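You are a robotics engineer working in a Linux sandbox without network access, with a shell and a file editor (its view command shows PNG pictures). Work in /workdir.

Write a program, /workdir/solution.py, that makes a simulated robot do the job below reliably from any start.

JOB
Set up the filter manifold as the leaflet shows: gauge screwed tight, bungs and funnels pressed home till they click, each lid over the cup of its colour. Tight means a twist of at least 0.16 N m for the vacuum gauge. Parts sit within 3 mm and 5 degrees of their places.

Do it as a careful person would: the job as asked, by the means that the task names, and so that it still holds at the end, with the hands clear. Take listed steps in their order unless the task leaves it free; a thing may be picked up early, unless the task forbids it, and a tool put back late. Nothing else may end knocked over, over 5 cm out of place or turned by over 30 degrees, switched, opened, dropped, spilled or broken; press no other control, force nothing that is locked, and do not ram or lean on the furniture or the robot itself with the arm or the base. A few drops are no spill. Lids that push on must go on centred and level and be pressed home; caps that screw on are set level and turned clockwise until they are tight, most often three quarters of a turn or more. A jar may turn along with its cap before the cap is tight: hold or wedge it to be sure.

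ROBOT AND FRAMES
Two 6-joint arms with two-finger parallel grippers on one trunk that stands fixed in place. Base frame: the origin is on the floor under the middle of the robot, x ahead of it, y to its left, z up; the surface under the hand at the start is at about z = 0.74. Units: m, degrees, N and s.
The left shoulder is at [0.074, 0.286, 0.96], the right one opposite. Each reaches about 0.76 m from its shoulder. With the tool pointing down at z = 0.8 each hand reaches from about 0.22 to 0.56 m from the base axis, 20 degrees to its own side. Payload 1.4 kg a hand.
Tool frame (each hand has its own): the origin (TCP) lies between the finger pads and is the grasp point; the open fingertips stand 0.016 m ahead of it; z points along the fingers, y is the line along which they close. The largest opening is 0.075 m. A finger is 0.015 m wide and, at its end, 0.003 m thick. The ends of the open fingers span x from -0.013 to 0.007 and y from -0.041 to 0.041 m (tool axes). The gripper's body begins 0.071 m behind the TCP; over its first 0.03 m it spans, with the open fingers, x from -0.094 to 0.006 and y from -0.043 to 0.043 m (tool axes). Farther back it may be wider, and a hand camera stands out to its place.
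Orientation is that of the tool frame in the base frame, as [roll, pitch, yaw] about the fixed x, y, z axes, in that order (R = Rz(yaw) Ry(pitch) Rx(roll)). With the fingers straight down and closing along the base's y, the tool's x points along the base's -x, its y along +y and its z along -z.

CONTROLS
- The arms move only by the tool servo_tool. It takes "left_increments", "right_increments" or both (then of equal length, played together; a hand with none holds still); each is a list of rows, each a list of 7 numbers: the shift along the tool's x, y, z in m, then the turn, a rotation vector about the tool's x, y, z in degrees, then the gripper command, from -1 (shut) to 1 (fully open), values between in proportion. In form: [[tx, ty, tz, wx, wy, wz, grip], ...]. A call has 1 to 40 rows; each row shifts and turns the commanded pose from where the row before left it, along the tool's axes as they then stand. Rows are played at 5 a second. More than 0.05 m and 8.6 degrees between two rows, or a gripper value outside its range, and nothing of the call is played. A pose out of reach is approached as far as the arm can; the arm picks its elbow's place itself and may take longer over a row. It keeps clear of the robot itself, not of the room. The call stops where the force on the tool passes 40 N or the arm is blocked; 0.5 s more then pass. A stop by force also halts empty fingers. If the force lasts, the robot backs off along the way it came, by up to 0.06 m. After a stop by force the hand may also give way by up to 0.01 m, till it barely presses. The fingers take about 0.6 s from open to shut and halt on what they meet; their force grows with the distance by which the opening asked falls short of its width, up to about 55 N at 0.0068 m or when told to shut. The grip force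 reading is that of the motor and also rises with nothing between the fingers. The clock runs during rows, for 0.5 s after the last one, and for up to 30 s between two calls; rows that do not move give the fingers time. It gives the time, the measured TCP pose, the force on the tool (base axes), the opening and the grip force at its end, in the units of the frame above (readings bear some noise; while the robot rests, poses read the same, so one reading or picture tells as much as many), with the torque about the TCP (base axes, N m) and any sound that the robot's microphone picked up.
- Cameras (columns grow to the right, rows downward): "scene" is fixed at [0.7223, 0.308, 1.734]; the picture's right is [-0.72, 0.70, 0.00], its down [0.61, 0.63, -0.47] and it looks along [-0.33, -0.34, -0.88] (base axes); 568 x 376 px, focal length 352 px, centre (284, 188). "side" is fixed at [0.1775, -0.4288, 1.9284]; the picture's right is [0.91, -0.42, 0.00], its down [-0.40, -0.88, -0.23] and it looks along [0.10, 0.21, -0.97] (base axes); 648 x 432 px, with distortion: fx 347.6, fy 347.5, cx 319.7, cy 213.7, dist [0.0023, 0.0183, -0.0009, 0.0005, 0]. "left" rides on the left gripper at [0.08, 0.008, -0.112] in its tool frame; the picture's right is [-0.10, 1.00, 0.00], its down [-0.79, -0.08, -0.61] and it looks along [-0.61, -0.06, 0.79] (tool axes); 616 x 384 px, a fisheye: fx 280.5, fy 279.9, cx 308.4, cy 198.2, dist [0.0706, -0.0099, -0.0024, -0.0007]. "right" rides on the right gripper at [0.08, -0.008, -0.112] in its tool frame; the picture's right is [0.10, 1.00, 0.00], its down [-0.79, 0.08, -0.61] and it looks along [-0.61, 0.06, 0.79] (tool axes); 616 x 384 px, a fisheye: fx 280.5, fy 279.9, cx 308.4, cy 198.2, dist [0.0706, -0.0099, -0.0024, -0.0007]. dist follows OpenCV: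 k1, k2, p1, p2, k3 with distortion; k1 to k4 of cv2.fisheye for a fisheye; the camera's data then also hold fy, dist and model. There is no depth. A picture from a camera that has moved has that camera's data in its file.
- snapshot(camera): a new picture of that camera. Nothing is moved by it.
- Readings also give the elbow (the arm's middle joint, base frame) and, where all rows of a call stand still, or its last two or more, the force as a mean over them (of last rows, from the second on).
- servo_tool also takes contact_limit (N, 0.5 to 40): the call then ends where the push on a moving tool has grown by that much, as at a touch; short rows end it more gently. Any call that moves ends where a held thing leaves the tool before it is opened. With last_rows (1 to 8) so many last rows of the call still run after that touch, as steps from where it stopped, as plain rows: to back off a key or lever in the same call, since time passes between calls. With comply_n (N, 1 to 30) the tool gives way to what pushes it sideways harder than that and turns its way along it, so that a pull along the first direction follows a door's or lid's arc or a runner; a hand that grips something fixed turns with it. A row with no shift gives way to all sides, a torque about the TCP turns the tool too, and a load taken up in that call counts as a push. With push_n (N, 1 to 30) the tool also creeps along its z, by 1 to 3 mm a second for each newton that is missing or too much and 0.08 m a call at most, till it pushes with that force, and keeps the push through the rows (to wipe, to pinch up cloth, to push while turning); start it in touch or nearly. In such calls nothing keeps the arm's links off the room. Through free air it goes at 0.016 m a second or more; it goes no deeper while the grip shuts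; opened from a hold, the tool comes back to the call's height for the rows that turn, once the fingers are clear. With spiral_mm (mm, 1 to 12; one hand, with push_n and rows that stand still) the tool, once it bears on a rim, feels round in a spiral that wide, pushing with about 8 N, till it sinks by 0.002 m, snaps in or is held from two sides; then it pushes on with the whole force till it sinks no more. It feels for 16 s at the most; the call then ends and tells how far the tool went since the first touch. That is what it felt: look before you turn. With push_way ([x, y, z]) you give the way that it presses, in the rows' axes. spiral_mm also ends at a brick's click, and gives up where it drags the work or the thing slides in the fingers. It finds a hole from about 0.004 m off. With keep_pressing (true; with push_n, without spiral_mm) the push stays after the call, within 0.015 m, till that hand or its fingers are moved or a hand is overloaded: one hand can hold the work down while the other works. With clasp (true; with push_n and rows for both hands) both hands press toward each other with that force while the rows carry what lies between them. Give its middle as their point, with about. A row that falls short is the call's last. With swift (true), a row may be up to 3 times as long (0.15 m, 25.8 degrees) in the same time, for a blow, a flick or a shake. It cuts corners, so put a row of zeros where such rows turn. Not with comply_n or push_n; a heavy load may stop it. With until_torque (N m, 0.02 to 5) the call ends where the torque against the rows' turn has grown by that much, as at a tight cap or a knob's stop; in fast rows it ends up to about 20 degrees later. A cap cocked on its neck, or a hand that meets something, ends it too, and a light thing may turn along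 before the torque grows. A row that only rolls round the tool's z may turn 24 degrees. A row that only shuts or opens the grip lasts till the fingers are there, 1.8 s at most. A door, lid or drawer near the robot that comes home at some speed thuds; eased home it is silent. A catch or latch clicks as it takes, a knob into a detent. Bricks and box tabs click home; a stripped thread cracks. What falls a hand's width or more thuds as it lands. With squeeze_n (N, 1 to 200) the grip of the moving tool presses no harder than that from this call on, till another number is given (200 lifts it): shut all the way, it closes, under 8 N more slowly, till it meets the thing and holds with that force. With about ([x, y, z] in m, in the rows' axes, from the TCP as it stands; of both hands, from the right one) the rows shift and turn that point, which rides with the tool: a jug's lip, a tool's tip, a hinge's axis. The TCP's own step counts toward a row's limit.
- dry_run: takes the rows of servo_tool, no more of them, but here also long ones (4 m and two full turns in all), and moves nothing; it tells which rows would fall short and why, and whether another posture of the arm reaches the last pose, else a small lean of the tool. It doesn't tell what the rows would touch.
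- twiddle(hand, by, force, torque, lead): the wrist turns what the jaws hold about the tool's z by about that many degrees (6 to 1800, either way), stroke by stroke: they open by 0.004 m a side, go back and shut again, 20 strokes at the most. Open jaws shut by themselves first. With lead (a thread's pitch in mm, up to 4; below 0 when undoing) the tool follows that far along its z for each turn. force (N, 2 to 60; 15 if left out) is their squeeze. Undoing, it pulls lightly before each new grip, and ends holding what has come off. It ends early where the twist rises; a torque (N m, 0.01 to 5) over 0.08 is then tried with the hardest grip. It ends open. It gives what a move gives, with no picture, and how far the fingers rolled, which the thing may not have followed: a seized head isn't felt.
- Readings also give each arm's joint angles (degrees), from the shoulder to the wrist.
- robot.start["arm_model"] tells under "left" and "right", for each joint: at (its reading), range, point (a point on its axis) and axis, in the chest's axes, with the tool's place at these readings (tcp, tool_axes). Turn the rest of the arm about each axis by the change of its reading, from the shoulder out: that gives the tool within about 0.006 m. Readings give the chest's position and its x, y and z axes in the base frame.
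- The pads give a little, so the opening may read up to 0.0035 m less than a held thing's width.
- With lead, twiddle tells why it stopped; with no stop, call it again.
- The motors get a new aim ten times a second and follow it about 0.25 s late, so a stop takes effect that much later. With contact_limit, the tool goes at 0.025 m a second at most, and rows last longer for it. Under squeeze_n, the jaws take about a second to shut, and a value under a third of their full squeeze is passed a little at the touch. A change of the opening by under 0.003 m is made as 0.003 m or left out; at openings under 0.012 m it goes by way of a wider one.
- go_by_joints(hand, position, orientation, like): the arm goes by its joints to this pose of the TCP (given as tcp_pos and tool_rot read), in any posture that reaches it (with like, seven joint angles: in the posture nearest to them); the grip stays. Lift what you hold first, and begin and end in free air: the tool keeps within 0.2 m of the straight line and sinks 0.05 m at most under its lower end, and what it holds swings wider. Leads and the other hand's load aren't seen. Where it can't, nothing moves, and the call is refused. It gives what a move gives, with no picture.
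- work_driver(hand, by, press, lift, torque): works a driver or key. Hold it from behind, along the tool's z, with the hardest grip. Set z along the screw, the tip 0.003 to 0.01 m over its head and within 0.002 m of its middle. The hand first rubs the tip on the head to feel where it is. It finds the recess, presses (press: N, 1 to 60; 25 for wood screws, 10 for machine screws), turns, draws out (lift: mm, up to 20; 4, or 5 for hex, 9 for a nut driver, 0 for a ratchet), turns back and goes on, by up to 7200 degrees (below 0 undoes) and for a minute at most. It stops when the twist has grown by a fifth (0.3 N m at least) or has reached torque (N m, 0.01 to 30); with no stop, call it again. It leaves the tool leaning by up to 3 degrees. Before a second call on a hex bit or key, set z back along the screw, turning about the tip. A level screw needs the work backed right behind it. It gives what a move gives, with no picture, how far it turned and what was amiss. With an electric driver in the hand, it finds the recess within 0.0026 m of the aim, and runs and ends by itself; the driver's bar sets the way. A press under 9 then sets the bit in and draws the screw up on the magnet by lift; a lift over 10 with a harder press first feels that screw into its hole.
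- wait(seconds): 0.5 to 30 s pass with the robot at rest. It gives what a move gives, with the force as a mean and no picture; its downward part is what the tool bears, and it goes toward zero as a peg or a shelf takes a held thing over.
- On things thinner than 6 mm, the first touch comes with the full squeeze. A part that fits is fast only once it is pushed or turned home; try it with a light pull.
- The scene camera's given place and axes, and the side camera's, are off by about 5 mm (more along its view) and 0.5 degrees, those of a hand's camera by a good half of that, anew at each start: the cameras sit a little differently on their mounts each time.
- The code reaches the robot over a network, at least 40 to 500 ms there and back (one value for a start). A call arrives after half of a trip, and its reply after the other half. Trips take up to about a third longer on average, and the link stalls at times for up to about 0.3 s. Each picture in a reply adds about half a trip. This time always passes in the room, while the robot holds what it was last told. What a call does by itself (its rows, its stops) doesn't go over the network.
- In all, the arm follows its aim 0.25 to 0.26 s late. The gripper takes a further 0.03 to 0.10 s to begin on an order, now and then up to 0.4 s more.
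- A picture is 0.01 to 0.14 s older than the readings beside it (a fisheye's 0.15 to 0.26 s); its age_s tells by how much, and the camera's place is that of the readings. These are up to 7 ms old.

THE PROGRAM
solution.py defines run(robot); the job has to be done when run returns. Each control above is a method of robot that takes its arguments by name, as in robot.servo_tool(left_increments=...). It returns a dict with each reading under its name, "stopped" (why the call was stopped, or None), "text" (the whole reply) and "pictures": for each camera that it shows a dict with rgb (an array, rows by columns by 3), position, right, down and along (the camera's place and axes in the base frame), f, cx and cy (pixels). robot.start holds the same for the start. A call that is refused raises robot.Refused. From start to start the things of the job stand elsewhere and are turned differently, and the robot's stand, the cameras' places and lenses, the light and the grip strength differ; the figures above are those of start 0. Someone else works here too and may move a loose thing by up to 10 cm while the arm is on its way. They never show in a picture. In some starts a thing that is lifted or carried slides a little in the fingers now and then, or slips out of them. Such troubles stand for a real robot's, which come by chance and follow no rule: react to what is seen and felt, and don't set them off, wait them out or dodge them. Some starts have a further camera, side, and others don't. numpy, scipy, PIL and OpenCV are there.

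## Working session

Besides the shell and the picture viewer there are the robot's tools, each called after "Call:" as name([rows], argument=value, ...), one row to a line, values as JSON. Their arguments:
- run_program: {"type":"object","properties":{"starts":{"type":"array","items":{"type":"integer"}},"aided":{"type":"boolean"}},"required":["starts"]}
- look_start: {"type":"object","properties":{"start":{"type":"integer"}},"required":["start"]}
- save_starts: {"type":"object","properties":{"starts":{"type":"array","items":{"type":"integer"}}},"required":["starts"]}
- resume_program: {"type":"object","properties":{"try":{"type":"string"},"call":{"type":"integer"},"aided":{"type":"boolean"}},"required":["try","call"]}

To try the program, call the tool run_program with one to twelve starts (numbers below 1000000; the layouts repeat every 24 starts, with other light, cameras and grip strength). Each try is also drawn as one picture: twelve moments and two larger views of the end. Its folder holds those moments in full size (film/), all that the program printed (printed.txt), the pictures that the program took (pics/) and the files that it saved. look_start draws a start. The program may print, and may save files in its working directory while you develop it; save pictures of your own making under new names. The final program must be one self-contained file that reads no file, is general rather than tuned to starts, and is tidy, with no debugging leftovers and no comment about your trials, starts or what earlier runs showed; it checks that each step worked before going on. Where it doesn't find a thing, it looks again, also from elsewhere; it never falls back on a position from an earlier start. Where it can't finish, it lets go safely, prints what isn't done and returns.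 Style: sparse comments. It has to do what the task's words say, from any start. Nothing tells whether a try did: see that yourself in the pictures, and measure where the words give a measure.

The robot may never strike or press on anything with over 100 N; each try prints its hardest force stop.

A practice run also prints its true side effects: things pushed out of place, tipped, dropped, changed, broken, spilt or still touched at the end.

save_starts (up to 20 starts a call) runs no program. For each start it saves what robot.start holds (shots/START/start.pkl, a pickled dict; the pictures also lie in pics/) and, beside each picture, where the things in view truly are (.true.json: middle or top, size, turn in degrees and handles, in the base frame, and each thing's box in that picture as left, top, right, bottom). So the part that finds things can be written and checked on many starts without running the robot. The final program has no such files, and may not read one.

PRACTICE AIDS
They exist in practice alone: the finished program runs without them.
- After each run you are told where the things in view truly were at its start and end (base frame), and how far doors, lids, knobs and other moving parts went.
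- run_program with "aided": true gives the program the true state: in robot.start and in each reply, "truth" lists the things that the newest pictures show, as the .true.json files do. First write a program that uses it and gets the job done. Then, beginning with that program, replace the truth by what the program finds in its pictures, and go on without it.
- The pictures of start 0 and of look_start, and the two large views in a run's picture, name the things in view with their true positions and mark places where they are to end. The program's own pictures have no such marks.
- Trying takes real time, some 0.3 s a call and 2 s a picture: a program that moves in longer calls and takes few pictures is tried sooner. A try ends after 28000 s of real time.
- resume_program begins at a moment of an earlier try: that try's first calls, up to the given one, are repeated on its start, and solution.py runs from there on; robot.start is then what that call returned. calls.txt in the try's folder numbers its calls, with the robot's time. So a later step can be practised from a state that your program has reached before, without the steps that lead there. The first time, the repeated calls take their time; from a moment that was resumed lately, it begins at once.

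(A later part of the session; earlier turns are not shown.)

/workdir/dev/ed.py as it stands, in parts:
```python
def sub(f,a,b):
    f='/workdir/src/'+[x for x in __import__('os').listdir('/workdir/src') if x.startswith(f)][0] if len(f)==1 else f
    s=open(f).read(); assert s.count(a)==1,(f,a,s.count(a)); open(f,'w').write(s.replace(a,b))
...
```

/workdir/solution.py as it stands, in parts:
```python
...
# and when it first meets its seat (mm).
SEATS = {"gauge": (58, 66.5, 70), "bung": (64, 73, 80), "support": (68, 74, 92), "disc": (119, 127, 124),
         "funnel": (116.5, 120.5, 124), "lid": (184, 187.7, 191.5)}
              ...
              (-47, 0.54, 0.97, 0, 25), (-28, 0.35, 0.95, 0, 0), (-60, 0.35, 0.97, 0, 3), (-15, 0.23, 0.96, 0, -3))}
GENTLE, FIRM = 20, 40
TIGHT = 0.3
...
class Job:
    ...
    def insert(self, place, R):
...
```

```bash
cd /workdir && cat runs/020_start13/log.txt | cut -c1-200 | head -70; ls runs/020_start13 | head -60; cat dev/rec.py dev/ed.py dev/ev.sh build.sh dev/mont.py
```

```text
47 70 SURVEY {}
47 70 CARRY right  gauge at 576.5 -293.1 758.5 tilt 0 pitch 12 roll 1 cost 0.0 -> ('gauge', 0) pitch 12 roll -3 cost 0.0 grip (48, 16, 4, 0, 0) cpu 26
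49 98   refit gauge -3.1 -2.3 0.0 q 0.81
51 101   refit gauge 4.7 2.7 -0.7 q 0.83
55 105   refit gauge -0.5 1.5 -0.5 q 0.76
56 108   shut p 578.5 -292.5 771.8 F [0.8, -0.5, -0.5] M [-0.04, 0.01, 0.03] gap 46.9 
60 113   load 2.0 0.2 14.3 shift 0.5 0.5 -2.0 turn 0.5 q 0.64
60 113   sight M -0.4 2.2 0.7 q 0.83 play 0.0 0.0 0.0  | 
62 115   load 2.0 0.2 14.3 shift 0.7 0.4 -2.9 turn 0.9 q 0.67
62 115   sight M -0.0 0.5 0.4 q 0.84 play 0.0 0.0 0.0  | 
65 120   press 3.5 p 445.1 -403.5 841.1 F [-2.9, 0.2, 0.7] M [-0.02, 0.01, -0.01] gap 46.9  foot 68.3
66 122   press 3.5 p 445.1 -404.0 838.3 F [2.2, -0.9, 7.9] M [-0.01, -0.06, -0.02] gap 46.9  foot 65.5
67 123   press 3.5 p 445.2 -403.9 838.5 F [1.5, 0.0, 4.9] M [0.06, -0.03, -0.01] gap 46.9  foot 65.7
71 130   sight M 0.4 -2.4 0.3 q 0.82 play 0.0 0.0 0.0
73 133   sight M -0.7 -1.4 0.0 q 0.85 play 0.0 0.0 0.0
76 136   sight M 0.1 0.2 0.4 q 0.88 play 0.0 0.0 0.0
79 143 TROUBLE the fingers missed a gauge p 444.9 -408.5 828.0 F [0.7, 0.3, -0.4] M [0.02, -0.04, -0.01] gap 61.6 
83 148   sight M 0.2 1.5 0.1 q 0.82 play 0.0 0.0 0.0
85 150   sight M -0.3 0.6 -0.2 q 0.86 play 0.0 0.0 0.0
92 159   sight M 0.7 -0.5 1.0 q 0.87 play 0.0 0.0 0.0
95 165 TROUBLE the fingers missed a gauge p 445.9 -405.6 828.5 F [0.5, 0.9, -0.8] M [0.02, 0.02, 0.02] gap 61.9 
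99 170   sight M 0.1 -0.9 0.1 q 0.82 play 0.0 0.0 0.0
101 173   sight M -0.3 -0.7 0.5 q 0.86 play 0.0 0.0 0.0
103 175   sight M -0.6 0.1 0.1 q 0.83 play 0.0 0.0 0.0
106 181 TROUBLE the fingers missed a gauge p 446.2 -407.3 828.3 F [0.6, 0.0, -0.4] M [-0.02, -0.02, -0.02] gap 61.6 
110 186   sight M 0.6 -0.2 0.2 q 0.79 play 0.0 0.0 0.0
112 189   sight M 0.0 0.1 -0.0 q 0.84 play 0.0 0.0 0.0
114 191   sight M -0.5 0.7 0.4 q 0.84 play 0.0 0.0 0.0
117 197 TROUBLE the fingers missed a gauge p 444.6 -407.1 828.9 F [0.6, -0.2, 1.1] M [0.02, 0.07, 0.06] gap 62.6 
121 202   sight M 0.4 0.9 -0.2 q 0.83 play 0.0 0.0 0.0
123 205   sight M -0.3 0.6 0.0 q 0.86 play 0.0 0.0 0.0
126 208   sight M -0.0 -0.2 0.3 q 0.87 play 0.0 0.0 0.0
129 215 TROUBLE the fingers missed a gauge p 445.8 -405.2 827.4 F [0.4, -0.6, 0.7] M [0.0, -0.03, 0.01] gap 61.6 
133 220   sight M 0.2 -0.8 0.3 q 0.81 play 0.0 0.0 0.0
135 222   sight M -0.4 -0.6 0.0 q 0.84 play 0.0 0.0 0.0
137 224   sight M -0.1 0.5 0.2 q 0.82 play 0.0 0.0 0.0
140 231 TROUBLE the fingers missed a gauge p 445.2 -406.9 828.4 F [-0.4, 0.4, -0.5] M [0.03, 0.03, 0.0] gap 61.9 
144 235   sight M 1.0 -0.8 0.3 q 0.81 play 0.0 0.0 0.0
146 238   sight M -0.8 1.2 -0.1 q 0.85 play 0.0 0.0 0.0
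150 243   sight M 0.5 -0.9 0.9 q 0.88 play 0.0 0.0 0.0
153 249 TROUBLE the fingers missed a gauge p 446.2 -406.2 829.5 F [-1.2, 0.6, -0.1] M [-0.01, 0.01, 0.04] gap 62.3 
157 254   sight M 0.2 -0.8 -0.1 q 0.83 play 0.0 0.0 0.0
159 257   sight M -0.5 0.2 0.0 q 0.86 play 0.0 0.0 0.0
163 261   sight M -0.2 0.9 0.6 q 0.87 play 0.0 0.0 0.0
166 268 TROUBLE the fingers missed a gauge p 445.3 -408.5 828.5 F [0.2, 0.4, 0.0] M [-0.01, 0.04, -0.01] gap 61.6 
170 273   sight M 0.6 0.7 0.2 q 0.81 play 0.0 0.0 0.0
172 275   sight M -0.4 0.3 -0.0 q 0.87 play 0.0 0.0 0.0
176 280   sight M -0.1 -0.5 0.8 q 0.87 play 0.0 0.0 0.0
179 286 TROUBLE the fingers missed a gauge p 445.6 -406.4 828.0 F [-0.2, -0.2, 0.5] M [0.0, 0.02, 0.04] gap 61.9 
181 290 FAILED Traceback (most recent call last):
  File "solution.py", line 1734, in run
    try: JOB.work(); L('DONE cpu %.0f'%_time.process_time())
         ~~~~~~~~^^
  File "solution.py", line 1633, in work
    self.secure(waiting[0])
    ~~~~~~~~~~~^^^^^^^^^^^^
  File "solution.py", line 1695, in g
    r=f(*a,**k)
  File "solution.py", line 1581, in secure
    if kind == "gauge" and not self.screw(place):
                               ~~~~~~~~~~^^^^^^^
  File "solution.py", line 1565, in screw
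    p = grip_at + self.close_on(arm, width, gauge.p + grip_at, frames[0], gauge,
                  ~~~~~~~~~~~~~^^^^^^^^^^^^^^^^^^^^^^^^^^^^^^^^^^^^^^^^^^^^^^^^^
                                lambda view: self.bench.sight(view, place, []), FIRM).p
                                ^^^^^^^^^^^^^^^^^^^^^^^^^^^^^^^^^^^^^^^^^^^^^^^^^^^^^
  File "solution.py", line 1695, in g
    r=f(*a,**k)
  File "solution.py", line 1472, in close_on
    raise Trouble(f"the fingers missed a {body.kind}")
cal.pkl
calls.pkl
calls.txt
film
film.png
fit_060_sight.jpg
fit_062_sight.jpg
fit_071_sight.jpg
fit_073_sight.jpg
fit_076_sight.jpg
fit_083_sight.jpg
fit_085_sight.jpg
fit_092_sight.jpg
fit_099_sight.jpg
fit_101_sight.jpg
fit_103_sight.jpg
fit_110_sight.jpg
fit_112_sight.jpg
fit_114_sight.jpg
fit_121_sight.jpg
fit_123_sight.jpg
fit_126_sight.jpg
fit_133_sight.jpg
fit_135_sight.jpg
fit_137_sight.jpg
fit_144_sight.jpg
fit_146_sight.jpg
fit_150_sight.jpg
fit_157_sight.jpg
fit_159_sight.jpg
fit_163_sight.jpg
fit_170_sight.jpg
fit_172_sight.jpg
fit_176_sight.jpg
fixed.pkl
log.txt
looks.pkl
pics
printed.txt
solution.py


import pickle, time as _time
LOG=open('log.txt','w'); v=np.array
np.set_printoptions(precision=4,suppress=True,linewidth=200)
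def log(*a): print(*a,file=LOG,flush=True)
class Rec:
    def __init__(s,robot): s.r=robot;s.Refused=robot.Refused;s.start=s.last=robot.start;s.n=0;s.f=open('calls.pkl','wb');s.truth=robot.start.get('truth');s.put('start',{},robot.start)
    def put(s,n,k,r):
        r=dict(r); r['pictures']={c:{a:b for a,b in p.items() if a!='rgb'} for c,p in (r.get('pictures') or {}).items()}
        pickle.dump((n,k,r),s.f); s.f.flush()
    def __getattr__(s,n):
        def f(**k):
            s.n+=1
            r=getattr(s.r,n)(**k)
            if 'time' in r: s.last=r
            if n=='snapshot': s.truth=r.get('truth')
            s.put(n,k,r)
            return r
        return f
def sub(f,a,b):
    f='/workdir/src/'+[x for x in __import__('os').listdir('/workdir/src') if x.startswith(f)][0] if len(f)==1 else f
    s=open(f).read(); assert s.count(a)==1,(f,a,s.count(a)); open(f,'w').write(s.replace(a,b))
def between(f,a,b,new):
    f='/workdir/src/'+[x for x in __import__('os').listdir('/workdir/src') if x.startswith(f)][0] if len(f)==1 else f
    s=open(f).read(); assert s.count(a)==1,(f,a,s.count(a)); i=s.index(a); j=s.index(b,i+1) if b else len(s); open(f,'w').write(s[:i]+new+s[j:])
for r in "$@"; do echo "== $r"; grep -h "TROUBLE\|SEARCH\|found\|REACH\|HEARD\|DONE\|FAILED\|Error" /workdir/runs/$r/log.txt | sed 's/ p [-0-9. ]* F \[.*gap/ gap/' | cut -c1-150 | head -${N:-14}; done
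cd /workdir; cat src/*.py dev/rec.py dev/hook.py $1 > solution.py; python -c "import solution" && python -m pyflakes solution.py 2>/dev/null
import sys,cv2,numpy as np
def mont(files,out,cols=3,scale=1.0,labels=None):
    ims=[cv2.imread(f) if isinstance(f,str) else f for f in files]
    ims=[cv2.resize(i,None,fx=scale,fy=scale,interpolation=cv2.INTER_CUBIC) for i in ims]
    h=max(i.shape[0] for i in ims); w=max(i.shape[1] for i in ims)
    rows=(len(ims)+cols-1)//cols
    M=np.zeros((rows*h,cols*w,3),np.uint8)
    for k,i in enumerate(ims):
        r,c=divmod(k,cols); M[r*h:r*h+i.shape[0],c*w:c*w+i.shape[1]]=i
        lab=labels[k] if labels else (files[k][-32:] if isinstance(files[k],str) else str(k))
        cv2.putText(M,lab,(c*w+3,r*h+14),0,0.45,(0,255,255),1)
    cv2.imwrite(out,M)
if __name__=='__main__':
    mont(sys.argv[4:],sys.argv[1],int(sys.argv[2]),float(sys.argv[3]))
```

```bash
cd /workdir && python dev/mont.py view/a.png 3 0.6 runs/020_start13/fit_06{0,2}_sight.jpg runs/020_start13/fit_07{1,3,6}_sight.jpg runs/020_start13/fit_083_sight.jpg; sed -n 66,84p runs/020_start13/calls.txt | cut -c1-220
```

```text
66 121.5 s servo_tool
67 123.1 s servo_tool
68 124.6 s servo_tool
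69 126.6 s servo_tool
70 130.4 s servo_tool
71 130.7 s snapshot
72 133.0 s servo_tool
73 133.3 s snapshot
74 135.2 s servo_tool
75 136.3 s servo_tool
76 136.6 s snapshot
77 140.2 s servo_tool
78 141.3 s servo_tool
79 142.9 s servo_tool
80 144.4 s servo_tool
81 146.4 s servo_tool
82 147.7 s servo_tool
83 148.1 s snapshot
84 150.4 s servo_tool
```

View /workdir/view/a.png

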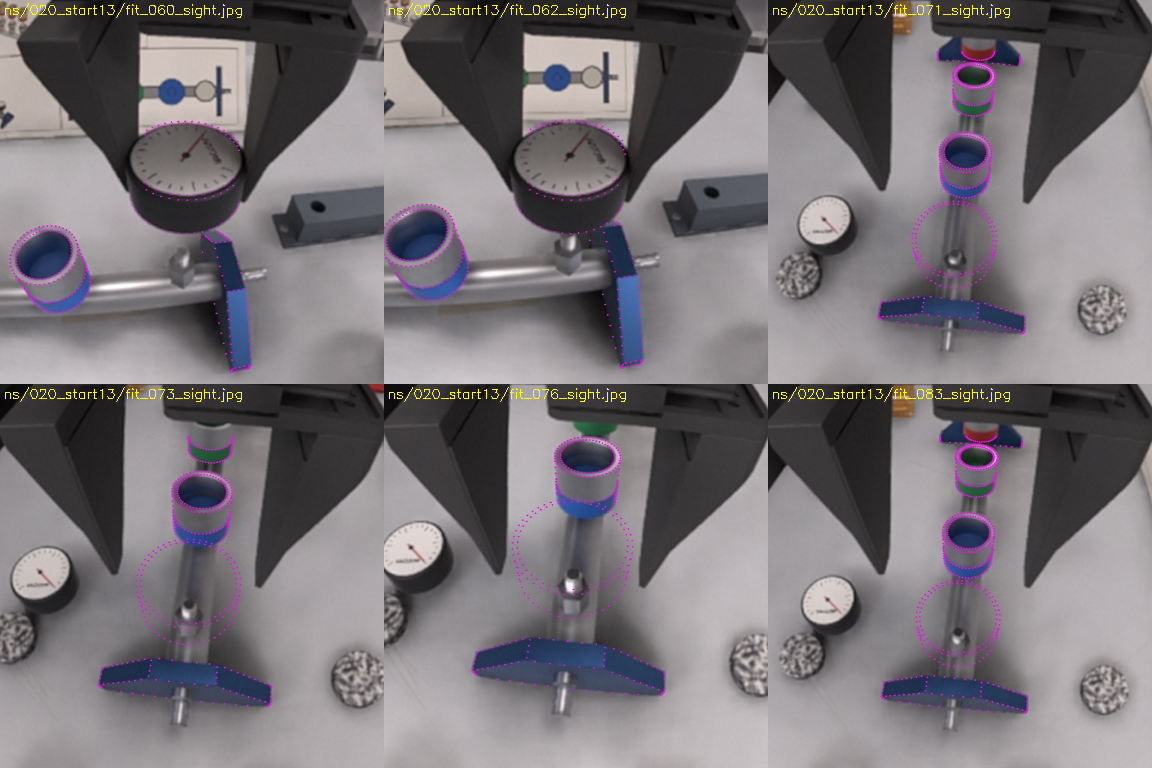

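```bash
cd /workdir && for r in runs/01[789]_* runs/020_*; do echo "== $r"; awk '/CARRY.*gauge/{f=1} /CARRY.*bung/{f=0} f' $r/log.txt | grep "load\|foot\|stroke" | cut -c1-130 | awk '/stroke/{n++; if(n>1) {last=$0; next}} {print} END{print last}'; done 2>/dev/null | tail -60; grep -l spiral dev/*.py runs/*/solution.py | head
```

```text
== runs/017_start2

== runs/018_start16
67 116   load -0.5 0.2 13.7 shift -0.5 0.0 0.3 turn 0.8 q 0.51
69 118   load -0.5 0.2 13.7 shift -0.5 0.0 0.2 turn 0.8 q 0.44
75 125   press 3 p 453.2 -368.6 838.2 F [0.5, 0.4, 0.6] M [-0.01, 0.03, 0.03] gap 46.7  foot 64.2
85 145   stroke False q6 101 p 454.7 -367.6 828.0 F [3.3, -3.0, 7.7] M [0.07, 0.37, 0.09] gap 46.7 
124 259   stroke True q6 -101 p 455.3 -367.6 830.8 F [6.5, -0.3, 0.9] M [0.07, 0.56, -0.15] gap 46.7 
== runs/018_start3
61 94   load -1.4 -1.1 11.6 shift -1.3 0.5 -0.6 turn 1.4 q 0.65
63 95   load -1.4 -1.1 11.6 shift -1.3 0.5 -0.5 turn 1.3 q 0.65
66 100   press 3 p 505.8 -201.8 835.1 F [-0.2, 0.3, -0.7] M [0.0, 0.01, -0.01] gap 47.0  foot 63.0
75 117   stroke False q6 102 p 507.9 -201.1 828.4 F [4.1, 0.5, 4.5] M [-0.13, 0.12, 0.06] gap 46.8 
115 231   stroke True q6 -101 p 508.3 -202.0 831.2 F [7.5, 2.8, 2.1] M [-0.43, 0.91, -0.33] gap 46.8 
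== runs/019_start3

== runs/020_start13
60 113   load 2.0 0.2 14.3 shift 0.5 0.5 -2.0 turn 0.5 q 0.64
62 115   load 2.0 0.2 14.3 shift 0.7 0.4 -2.9 turn 0.9 q 0.67
65 120   press 3.5 p 445.1 -403.5 841.1 F [-2.9, 0.2, 0.7] M [-0.02, 0.01, -0.01] gap 46.9  foot 68.3
66 122   press 3.5 p 445.1 -404.0 838.3 F [2.2, -0.9, 7.9] M [-0.01, -0.06, -0.02] gap 46.9  foot 65.5
67 123   press 3.5 p 445.2 -403.9 838.5 F [1.5, 0.0, 4.9] M [0.06, -0.03, -0.01] gap 46.9  foot 65.7

== runs/020_start16
62 101   load 0.2 0.1 15.2 shift 0.2 -0.1 -0.0 turn 0.3 q 0.79
64 103   load 0.2 0.1 15.2 shift 0.1 -0.1 -0.1 turn 0.2 q 0.78
67 106   press 3.5 p 453.9 -369.6 844.2 F [0.5, -0.5, 1.2] M [0.02, 0.07, 0.04] gap 46.7  foot 68.4
68 108   press 3.5 p 454.6 -369.8 838.1 F [2.1, -0.2, -0.5] M [0.01, 0.04, 0.0] gap 46.7  foot 62.2
69 109   press 3.5 p 455.0 -369.7 835.3 F [-0.2, -0.2, 4.1] M [-0.01, 0.0, -0.04] gap 46.7  foot 59.4
70 110   press 3.5 p 455.1 -369.2 835.3 F [-1.5, 0.8, 3.6] M [-0.03, 0.07, 0.01] gap 46.7  foot 59.5
82 131   stroke False q6 101 p 455.3 -367.5 827.2 F [-3.7, 0.6, 5.9] M [-0.01, 0.12, 0.05] gap 46.7 
118 244   stroke True q6 -101 p 455.4 -366.6 830.6 F [7.1, 0.7, 1.3] M [0.11, 0.71, -0.04] gap 46.7 
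== runs/020_start3
63 102   load -0.3 -0.8 12.8 shift -1.5 1.1 -0.0 turn 1.3 q 0.92
65 103   load -0.3 -0.8 12.8 shift -1.5 1.1 -0.0 turn 1.2 q 0.92
69 108   press 3.5 p 507.1 -202.0 842.3 F [2.0, 0.5, -0.3] M [-0.03, 0.03, 0.01] gap 47.0  foot 68.7
70 109   press 3.5 p 507.0 -202.0 836.4 F [3.9, 1.6, -0.4] M [-0.01, 0.02, -0.01] gap 47.0  foot 62.8
71 111   press 3.5 p 507.5 -201.5 832.5 F [6.6, 2.6, 5.5] M [0.03, 0.09, -0.03] gap 47.0  foot 58.9
72 112   press 3.5 p 507.5 -201.2 832.7 F [5.6, 0.6, 3.1] M [0.05, -0.05, -0.01] gap 47.0  foot 59.1
83 132   stroke False q6 102 p 508.0 -200.2 828.3 F [3.3, 0.3, 6.2] M [-0.18, 0.04, 0.02] gap 46.8 
122 246   stroke True q6 -101 p 508.8 -202.6 828.8 F [6.8, 2.4, 1.3] M [-0.36, 0.78, -0.23] gap 46.8 
== runs/020_start8
58 98   load 0.4 0.4 14.5 shift -0.4 0.3 -0.2 turn 1.1 q 0.53
60 100   load 0.4 0.4 14.5 shift 0.1 0.0 -1.0 turn 0.8 q 0.47
64 104   press 3.5 p 444.3 -272.6 843.2 F [-0.4, -0.1, -0.3] M [-0.03, 0.03, 0.01] gap 46.8  foot 69.1
65 106   press 3.5 p 444.6 -273.4 836.6 F [-4.2, 0.2, -0.6] M [0.02, 0.02, -0.02] gap 46.8  foot 62.5
66 107   press 3.5 p 445.1 -273.3 834.1 F [-3.0, -0.7, 3.3] M [0.06, -0.12, 0.04] gap 46.8  foot 60.0
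67 109   press 3.5 p 445.2 -273.5 834.1 F [-2.8, -1.3, 4.6] M [0.01, -0.13, 0.04] gap 46.8  foot 60.0
77 127   stroke False q6 100 p 444.2 -274.1 829.1 F [-3.1, -1.5, 3.8] M [-0.06, -0.5, 0.04] gap 46.4 
115 240   stroke True q6 -101 p 444.8 -274.9 828.5 F [3.4, -0.1, 0.2] M [-0.01, 0.15, -0.09] gap 46.8 
dev/e1.py
runs/007_start0/solution.py
runs/008_start0/solution.py
runs/010_start0/solution.py
```

```bash
cd /workdir && cat > dev/names.py <<'E'
import sys,dis,builtins,types,re,importlib.util,numpy as np,cv2,scipy.sparse as sp
f=sys.argv[1]; src=open(f).read()
import os,tempfile; f=os.path.abspath(f); os.chdir(tempfile.mkdtemp())
spec=importlib.util.spec_from_file_location('m',f); m=importlib.util.module_from_spec(spec); spec.loader.exec_module(m)
loads,attrs,stores=set(),set(),set()
def walk(c):
    for i in dis.get_instructions(c):
        if i.opname in('LOAD_GLOBAL','LOAD_NAME'): loads.add(i.argval)
        if i.opname in('LOAD_ATTR','LOAD_METHOD'): attrs.add(i.argval)
        if i.opname in('STORE_ATTR','STORE_NAME'): stores.add(i.argval)
    for k in c.co_consts:
        if isinstance(k,types.CodeType): walk(k)
walk(compile(src.split('\nimport pickle, time as')[0],f,'exec'))
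print('undefined:',[n for n in loads if not hasattr(m,n) and not hasattr(builtins,n)])
known=set(stores)
for o in (np,np.linalg,np.ndarray,cv2,list,dict,set,str,sp,sp.csr_matrix,m.Rotation,np.random,np.ufunc): known|=set(dir(o))
print('attrs?',sorted(attrs-known-{'detectAndCompute','equations','integers','neighbors','pt','servo_tool','simplices','start','vertices','Refused'}))
print('unused:',sorted(n for n in stores-loads-attrs if not n.startswith('__') and n!='run'))
print('long:',[i+1 for i,l in enumerate(src.split('\nimport pickle, time as')[0].splitlines()) if len(l)>120])
E
cat > build.sh <<'E'
cd /workdir; cat src/*.py dev/rec.py dev/hook.py $1 > solution.py; python dev/names.py solution.py
E
python - <<'E'
import sys; sys.path.insert(0,'dev')
from ed import *
sub('h','GENTLE, FIRM = 20, 40','SOFT, GENTLE, FIRM = 12, 20, 40')
sub('f','"gauge": (58, 66.5, 70)','"gauge": (58, 63.5, 70)')
E
sh build.sh
```

```text
undefined: []
attrs? []
unused: ['OTHER', 'force', 'on_level', 'top']
long: [389, 1009]
```

Call:
run_program(starts=[3,8,13,16], aided=true)

```text
start 3: the program ran to its end; ended at 792 s after 533 calls; force stops 0; side effects: none; picture: runs/021_start3/film.png
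truly, at the start (base frame, m): vacuum manifold middle [0.494, -0.078, 0.78], turned -83.0 degrees; filter support middle [0.374, -0.483, 0.768], turned 133.0 degrees; porous disc middle [0.359, -0.386, 0.745], turned 37.0 degrees; red funnel lid middle [0.295, 0.289, 0.754], turned -18.0 degrees; filter support middle [0.696, -0.381, 0.768], turned -100.0 degrees; porous disc middle [0.616, -0.258, 0.745], turned -19.0 degrees; green funnel lid middle [0.361, -0.062, 0.754], turned 92.0 degrees; filter support middle [0.623, -0.292, 0.768], turned 154.0 degrees; porous disc middle [0.646, -0.61, 0.745], turned 139.0 degrees; blue funnel lid middle [0.663, 0.242, 0.754], turned 4.0 degrees; rubber bung middle [0.421, 0.263, 0.754], turned -53.0 degrees; filter funnel middle [0.572, 0.304, 0.768], turned 15.0 degrees; rubber bung middle [0.437, 0.192, 0.754], turned 56.0 degrees; filter funnel middle [0.547, 0.193, 0.777], turned -87.0 degrees; rubber bung middle [0.276, 0.017, 0.754], turned 175.0 degrees; filter funnel middle [0.337, 0.145, 0.768], turned -79.0 degrees
truly, at the end (base frame, m): vacuum manifold middle [0.493, -0.078, 0.78], turned -83.0 degrees; filter support middle [0.477, 0.051, 0.836], turned -32.0 degrees; red funnel lid middle [0.477, 0.052, 0.938], turned 14.0 degrees; filter support middle [0.488, -0.038, 0.836], turned -62.0 degrees; porous disc middle [0.5, -0.127, 0.864], turned -8.0 degrees; green funnel lid middle [0.488, -0.038, 0.938], turned 91.0 degrees; filter support middle [0.5, -0.127, 0.836], turned 173.0 degrees; porous disc middle [0.488, -0.038, 0.864], turned 171.0 degrees; blue funnel lid middle [0.5, -0.127, 0.938], turned -38.0 degrees; rubber bung middle [0.488, -0.038, 0.818], turned -93.0 degrees; filter funnel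 middle [0.477, 0.051, 0.894], turned 80.0 degrees; rubber bung middle [0.477, 0.052, 0.818], turned 34.0 degrees; filter funnel middle [0.5, -0.127, 0.894], turned -127.0 degrees; rubber bung middle [0.5, -0.127, 0.818], turned 99.0 degrees; filter funnel middle [0.488, -0.038, 0.894], turned 135.0 degrees; vacuum gauge middle [0.509, -0.201, 0.816], turned 125.0 degrees

start 8: the program ran to its end; ended at 1013 s after 728 calls; force stops 0; side effects: none; picture: runs/021_start8/film.png
truly, at the start (base frame, m): vacuum manifold middle [0.426, -0.149, 0.78], turned -87.0 degrees; filter support middle [0.55, -0.053, 0.768], turned -83.0 degrees; porous disc middle [0.379, -0.388, 0.745], turned 33.0 degrees; red funnel lid middle [0.26, 0.246, 0.754], turned 102.0 degrees; filter support middle [0.633, -0.568, 0.768], turned 173.0 degrees; porous disc middle [0.322, -0.563, 0.745], turned 146.0 degrees; green funnel lid middle [0.696, 0.183, 0.754], turned -78.0 degrees; filter support middle [0.54, -0.386, 0.768], turned 73.0 degrees; porous disc middle [0.309, -0.429, 0.745], turned -64.0 degrees; blue funnel lid middle [0.442, 0.267, 0.754], turned 170.0 degrees; rubber bung middle [0.255, -0.092, 0.754], turned 45.0 degrees; filter funnel middle [0.258, -0.2, 0.768], turned -117.0 degrees; rubber bung middle [0.355, 0.197, 0.754], turned -107.0 degrees; filter funnel middle [0.541, 0.13, 0.768], turned 91.0 degrees; rubber bung middle [0.376, 0.353, 0.754], turned -161.0 degrees; filter funnel middle [0.538, 0.321, 0.768], turned 169.0 degrees
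truly, at the end (base frame, m): vacuum manifold middle [0.426, -0.149, 0.78], turned -88.0 degrees; filter support middle [0.425, -0.108, 0.836], turned -79.0 degrees; porous disc middle [0.428, -0.199, 0.864], turned 81.0 degrees; red funnel lid middle [0.26, 0.246, 0.754], turned 102.0 degrees; filter support middle [0.421, -0.018, 0.836], turned -126.0 degrees; porous disc middle [0.42, -0.019, 0.864], turned -128.0 degrees; green funnel lid middle [0.696, 0.183, 0.754], turned -78.0 degrees; filter support middle [0.428, -0.198, 0.836], turned 110.0 degrees; porous disc middle [0.425, -0.108, 0.864], turned -9.0 degrees; blue funnel lid middle [0.442, 0.267, 0.754], turned 170.0 degrees; rubber bung middle [0.424, -0.109, 0.818], turned 12.0 degrees; filter funnel middle [0.425, -0.108, 0.894], turned -145.0 degrees; rubber bung middle [0.42, -0.019, 0.818], turned -156.0 degrees; filter funnel middle [0.421, -0.018, 0.894], turned 129.0 degrees; rubber bung middle [0.428, -0.199, 0.818], turned 134.0 degrees; filter funnel middle [0.534, 0.338, 0.768], turned 77.0 degrees
failed

start 13: the program ran to its end; ended at 670 s after 352 calls; force stops 0; side effects: none; picture: runs/021_start13/film.png
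truly, at the start (base frame, m): vacuum manifold middle [0.438, -0.282, 0.78], turned -87.0 degrees; filter support middle [0.305, -0.773, 0.768], turned -43.0 degrees; porous disc middle [0.564, -0.417, 0.745], turned 44.0 degrees; red funnel lid middle [0.685, 0.068, 0.754], turned 138.0 degrees; filter support middle [0.508, -0.797, 0.768], turned -46.0 degrees; porous disc middle [0.313, -0.426, 0.745], turned -94.0 degrees; green funnel lid middle [0.257, -0.205, 0.754], turned -134.0 degrees; filter support middle [0.367, -0.559, 0.768], turned -71.0 degrees; porous disc middle [0.426, -0.695, 0.745], turned 10.0 degrees; blue funnel lid middle [0.253, 0.056, 0.754], turned 33.0 degrees; rubber bung middle [0.359, 0.087, 0.754], turned -44.0 degrees; filter funnel middle [0.283, -0.053, 0.768], turned -175.0 degrees; rubber bung middle [0.487, 0.101, 0.754], turned -25.0 degrees; filter funnel middle [0.566, -0.042, 0.768], turned -30.0 degrees; rubber bung middle [0.434, -0.027, 0.754], turned 102.0 degrees; filter funnel middle [0.287, 0.166, 0.768], turned 169.0 degrees
truly, at the end (base frame, m): vacuum manifold middle [0.437, -0.282, 0.78], turned -87.0 degrees; filter support middle [0.305, -0.773, 0.768], turned -43.0 degrees; porous disc middle [0.564, -0.417, 0.745], turned 44.0 degrees; red funnel lid middle [0.685, 0.068, 0.754], turned 138.0 degrees; filter support middle [0.504, -0.785, 0.759], turned -69.0 degrees; porous disc middle [0.313, -0.426, 0.745], turned -94.0 degrees; green funnel lid middle [0.257, -0.205, 0.754], turned -134.0 degrees; filter support middle [0.367, -0.559, 0.768], turned -71.0 degrees; porous disc middle [0.426, -0.695, 0.745], turned 10.0 degrees; blue funnel lid middle [0.253, 0.056, 0.754], turned 33.0 degrees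; rubber bung middle [0.439, -0.332, 0.818], turned -90.0 degrees; filter funnel middle [0.283, -0.053, 0.768], turned -175.0 degrees; rubber bung middle [0.431, -0.152, 0.818], turned -48.0 degrees; filter funnel middle [0.566, -0.042, 0.768], turned -30.0 degrees; rubber bung middle [0.435, -0.242, 0.818], turned 80.0 degrees; filter funnel middle [0.287, 0.166, 0.768], turned 169.0 degrees
failed

start 16: the program ran to its end; ended at 830 s after 543 calls; force stops 0; side effects: none; picture: runs/021_start16/film.png
truly, at the start (base frame, m): vacuum manifold middle [0.459, -0.245, 0.78], turned -90.0 degrees; filter support middle [0.314, -0.351, 0.768], turned -35.0 degrees; porous disc middle [0.579, -0.412, 0.745], turned -137.0 degrees; red funnel lid middle [0.248, -0.138, 0.754], turned 115.0 degrees; filter support middle [0.409, -0.742, 0.768], turned 143.0 degrees; porous disc middle [0.598, -0.209, 0.745], turned -46.0 degrees; green funnel lid middle [0.564, 0.01, 0.754], turned 122.0 degrees; filter support middle [0.615, -0.574, 0.768], turned 52.0 degrees; porous disc middle [0.367, -0.445, 0.745], turned 0.0 degrees; blue funnel lid middle [0.467, 0.11, 0.754], turned -114.0 degrees; rubber bung middle [0.354, 0.058, 0.754], turned 107.0 degrees; filter funnel middle [0.436, 0.001, 0.768], turned 66.0 degrees; rubber bung middle [0.584, 0.128, 0.754], turned 40.0 degrees; filter funnel middle [0.256, 0.056, 0.768], turned -164.0 degrees; rubber bung middle [0.264, 0.157, 0.754], turned 159.0 degrees; filter funnel middle [0.494, 0.212, 0.768], turned -116.0 degrees
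truly, at the end (base frame, m): vacuum manifold middle [0.459, -0.245, 0.78], turned -90.0 degrees; filter support middle [0.459, -0.205, 0.836], turned -13.0 degrees; porous disc middle [0.46, -0.115, 0.864], turned -128.0 degrees; red funnel lid middle [0.248, -0.138, 0.754], turned 115.0 degrees; filter support middle [0.46, -0.115, 0.836], turned -140.0 degrees; porous disc middle [0.459, -0.297, 0.837], turned 56.0 degrees; green funnel lid middle [0.564, 0.01, 0.754], turned 122.0 degrees; filter support middle [0.311, -0.293, 0.768], turned 79.0 degrees; porous disc middle [0.459, -0.204, 0.864], turned 36.0 degrees; blue funnel lid middle [0.467, 0.11, 0.754], turned -114.0 degrees; rubber bung middle [0.458, -0.294, 0.818], turned 60.0 degrees; filter funnel middle [0.436, 0.001, 0.768], turned 66.0 degrees; rubber bung middle [0.46, -0.114, 0.818], turned 3.0 degrees; filter funnel middle [0.46, -0.115, 0.894], turned 131.0 degrees; rubber bung middle [0.459, -0.204, 0.818], turned 107.0 degrees; filter funnel middle [0.561, -0.333, 0.777], turned 12.0 degrees
failed
```

```bash
cd /workdir/runs && sh ../dev/ev.sh 021*; grep -h INSPECT 021_start3/log.txt 021_start16/log.txt | cut -c1-120
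```

```text
== 021_start13
207 413 TROUBLE a support is not where it was gap 67.5 
209 417 SEARCH {('support', None): 1}
212 421   REACH as the arm can: row 1 (row 1: the arm can't take that pose from this posture; short by 0.01 m and 7.0 degrees) [-46.  59.  18.  80.  9
213 421  found  support at 508.0 -797.6 768.0 tilt 0 {}
217 427 TROUBLE a support has moved gap 67.5 
224 436 TROUBLE a support has moved gap 67.5 
288 528 TROUBLE a support would not go in gap 52.8 
302 551 TROUBLE a support is not where it was gap 68.9 
304 555 SEARCH {('support', None): 1}
308 561  found  support at 505.0 -786.8 759.5 tilt 58 {}
313 578 TROUBLE a support is not where it was gap 68.9 
315 582 SEARCH {('support', None): 1}
321 595  found  support at 501.6 -783.9 759.5 tilt 58 {}
328 616 TROUBLE a support is not where it was gap 68.9 
== 021_start16
439 684 TROUBLE a funnel has moved gap 68.8 
452 703 TROUBLE the fingers missed a funnel gap 69.4 
465 721 TROUBLE the fingers missed a funnel gap 69.1 
478 738 TROUBLE the fingers missed a funnel gap 69.8 
491 756 TROUBLE the fingers missed a funnel gap 69.8 
503 773 TROUBLE the fingers missed a funnel gap 69.8 
516 791 TROUBLE the fingers missed a funnel gap 69.4 
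528 808 TROUBLE the fingers missed a funnel gap 69.8 
541 826 TROUBLE the fingers missed a funnel gap 69.4 
543 830 FAILED Traceback (most recent call last):
    try: JOB.work(); L('DONE cpu %.0f'%_time.process_time())
== 021_start3
279 452 TROUBLE a disc is not where it was gap 54.8 
281 456 SEARCH {('disc', None): 1}
285 460  found  disc at 644.9 -611.6 745.0 tilt 0 {}
533 792 DONE cpu 49
== 021_start8
159 300 TROUBLE a bung is not where it was gap 50.4 
161 303 SEARCH {('bung', None): 1}
165 308  found  bung at 322.5 -123.9 754.0 tilt 0 {}
241 410 TROUBLE a support is not where it was gap 68.0 
243 413 SEARCH {('support', None): 1}
247 417  found  support at 646.5 -569.4 768.0 tilt 0 {}
467 683 TROUBLE stopped in row 4 (right hand): the held thing left the tool; the commanded pose is now the measured one gap 45.7 
469 686 SEARCH {('funnel', None): 1}
473 690  found  funnel at 275.0 -199.6 767.7 tilt 90 {}
510 741 TROUBLE a funnel has moved gap 68.8 
529 765 TROUBLE the manifold is not where it was gap 53.3 
542 786 TROUBLE a funnel has moved gap 72.0 
614 865 TROUBLE a funnel would not go in gap 53.6 
689 954 TROUBLE a funnel would not go in gap 53.3 
118 241  INSPECT ('gauge', 0) 1.3 0.0 -2.7 tilt 0.1 q 0.81 true 
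229 386  INSPECT ('support', 1) -0.0 -0.2 -0.9 tilt 0.2 q 0.70 true ERR 0.7 -0.7 0.5 tilt 0
254 416  INSPECT ('support', 2) -0.7 0.1 -1.0 tilt 0.9 q 0.66 true ERR 0.9 -0.3 0.5 tilt 0
277 446  INSPECT ('support', 0) -0.4 -0.5 -1.7 tilt 2.7 q 0.81 true ERR -0.1 0.5 0.5 tilt 0
309 489  INSPECT ('disc', 1) -5.1 0.0 0.7 tilt 1.8 q 0.64 true ERR 5.7 0.0 4.5 tilt 12
330 513  INSPECT ('disc', 2) -1.3 -0.8 1.4 tilt 2.7 q 0.71 true ERR 0.9 -0.3 0.5 tilt 0
352 539  INSPECT ('disc', 0) -2.7 -1.1 0.4 tilt 5.5 q 0.79 true ERR -0.5 -0.3 0.5 tilt 0
388 593  INSPECT ('funnel', 1) -1.4 -0.2 2.5 tilt 0.7 q 0.88 true ERR -0.2 -0.1 1.5 tilt 0
390 595  INSPECT ('funnel', 1) -1.1 -0.2 1.8 tilt 0.4 q 0.88 true ERR -0.2 -0.1 1.5 tilt 0
393 598  INSPECT ('funnel', 1) -0.3 -0.1 1.6 tilt 0.6 q 0.82 true ERR -0.2 -0.1 1.5 tilt 0
399 606  INSPECT ('funnel', 1) -1.6 0.2 1.2 tilt 0.6 q 0.85 true ERR -0.2 -0.1 0.5 tilt 0
420 638  INSPECT ('funnel', 0) -0.8 -0.0 2.0 tilt 0.7 q 0.80 true ERR 0.2 -0.5 1.5 tilt 0
422 641  INSPECT ('funnel', 0) -1.0 -0.1 1.8 tilt 0.2 q 0.89 true ERR 0.2 -0.5 1.5 tilt 0
427 645  INSPECT ('funnel', 0) -0.8 -0.1 1.3 tilt 0.4 q 0.75 true ERR 0.2 -0.5 1.5 tilt 0
434 656  INSPECT ('funnel', 0) -1.1 -0.2 0.9 tilt 0.5 q 0.79 true ERR 0.2 -0.5 0.5 tilt 0
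457 689  INSPECT ('funnel', 2) -1.0 -0.4 2.5 tilt 0.7 q 0.89 true ERR 0.9 -0.3 1.5 tilt 0
459 691  INSPECT ('funnel', 2) -1.2 -0.2 2.3 tilt 0.9 q 0.82 true ERR 0.9 -0.3 1.5 tilt 0
461 693  INSPECT ('funnel', 2) -0.2 0.1 1.9 tilt 0.6 q 0.73 true ERR 0.9 -0.3 1.5 tilt 0
468 704  INSPECT ('funnel', 2) -1.4 0.0 1.6 tilt 0.9 q 0.84 true ERR 0.9 -0.3 0.5 tilt 0
490 734  INSPECT ('lid', 2) -0.2 1.0 2.4 tilt 0.7 q 0.75 true ERR 0.6 0.8 0.5 tilt 0
510 759  INSPECT ('lid', 0) 0.7 -0.2 -1.0 tilt 0.7 q 0.71 true ERR -0.3 0.3 0.5 tilt 0
532 787  INSPECT ('lid', 1) 0.4 0.5 -0.1 tilt 0.7 q 0.65 true ERR -0.2 -0.1 0.5 tilt 0
119 247  INSPECT ('gauge', 0) 1.2 -0.2 -2.0 tilt 0.6 q 0.77 true 
248 420  INSPECT ('support', 2) 5.1 4.8 0.1 tilt 1.0 q 0.14 true 
279 461  INSPECT ('support', 0) -0.8 0.2 -0.5 tilt 1.4 q 0.62 true ERR 1.1 -0.1 0.5 tilt 0
302 489  INSPECT ('support', 1) -0.6 -1.1 -1.2 tilt 2.5 q 0.59 true ERR -0.1 -0.5 0.5 tilt 0
328 521  INSPECT ('disc', 2) 0.1 2.2 0.0 tilt 0.5 q 0.18 true ERR -1.3 -1.2 -26.5 tilt 0
352 550  INSPECT ('disc', 0) -2.3 -0.5 1.7 tilt 5.5 q 0.60 true ERR 1.1 -0.1 0.5 tilt 0
373 576  INSPECT ('disc', 1) 0.0 -0.6 0.8 tilt 0.6 q 0.82 true ERR 0.2 0.5 0.5 tilt 0
398 615  INSPECT ('funnel', 0) -0.3 -0.2 2.7 tilt 0.7 q 0.80 true ERR 0.7 -0.8 1.5 tilt 0
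400 617  INSPECT ('funnel', 0) 0.1 -0.1 2.3 tilt 0.5 q 0.79 true ERR 0.7 -0.9 1.5 tilt 0
404 621  INSPECT ('funnel', 0) -1.0 -0.1 2.1 tilt 0.9 q 0.70 true ERR 0.7 -0.9 1.5 tilt 0
411 631  INSPECT ('funnel', 0) -0.9 0.2 1.2 tilt 0.5 q 0.83 true ERR 0.7 -0.9 0.5 tilt 0
439 684  INSPECT ('funnel', 2) 4.2 3.7 -0.1 tilt 0.8 q 0.12 true 
443 689  INSPECT ('funnel', 2) 0.0 5.8 -0.5 tilt 1.1 q 0.16 true 
446 692  INSPECT ('funnel', 2) 4.6 -0.6 1.2 tilt 1.1 q 0.20 true 
449 695  INSPECT ('funnel', 2) -0.5 2.3 -0.1 tilt 1.5 q 0.18 true 
456 707  INSPECT ('funnel', 2) -2.5 -2.3 -0.2 tilt 0.7 q 0.13 true 
459 710  INSPECT ('funnel', 2) -2.2 6.4 0.1 tilt 1.9 q 0.16 true 
462 713  INSPECT ('funnel', 2) -3.0 6.4 -0.5 tilt 0.6 q 0.16 true 
469 725  INSPECT ('funnel', 2) 1.7 4.1 0.0 tilt 1.4 q 0.18 true 
471 727  INSPECT ('funnel', 2) -1.8 -5.2 0.7 tilt 0.5 q 0.14 true 
475 731  INSPECT ('funnel', 2) -2.3 5.9 -0.6 tilt 0.7 q 0.15 true 
482 742  INSPECT ('funnel', 2) 1.3 5.3 -0.1 tilt 0.5 q 0.14 true 
485 745  INSPECT ('funnel', 2) 1.0 -4.8 0.2 tilt 1.1 q 0.16 true 
488 748  INSPECT ('funnel', 2) -1.8 6.9 0.2 tilt 0.6 q 0.18 true 
495 761  INSPECT ('funnel', 2) 2.2 4.5 -0.5 tilt 1.4 q 0.17 true 
498 764  INSPECT ('funnel', 2) 3.8 -2.5 0.0 tilt 1.3 q 0.18 true 
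500 766  INSPECT ('funnel', 2) -3.2 -3.8 -0.2 tilt 1.4 q 0.18 true 
507 777  INSPECT ('funnel', 2) 3.0 4.2 -0.1 tilt 1.1 q 0.16 true 
510 780  INSPECT ('funnel', 2) 1.8 -4.5 0.1 tilt 1.7 q 0.21 true 
513 783  INSPECT ('funnel', 2) -1.7 5.6 0.2 tilt 1.7 q 0.22 true 
520 796  INSPECT ('funnel', 2) -3.7 6.1 0.1 tilt 1.0 q 0.16 true 
523 799  INSPECT ('funnel', 2) 4.1 -4.2 -0.1 tilt 0.3 q 0.17 true 
525 800  INSPECT ('funnel', 2) -2.0 -5.6 -0.1 tilt 1.6 q 0.22 true 
532 813  INSPECT ('funnel', 2) 0.9 5.7 -0.2 tilt 0.3 q 0.15 true 
535 816  INSPECT ('funnel', 2) 0.8 -5.4 -0.2 tilt 1.2 q 0.16 true 
538 818  INSPECT ('funnel', 2) -1.4 6.1 -1.4 tilt 0.7 q 0.22 true 
```

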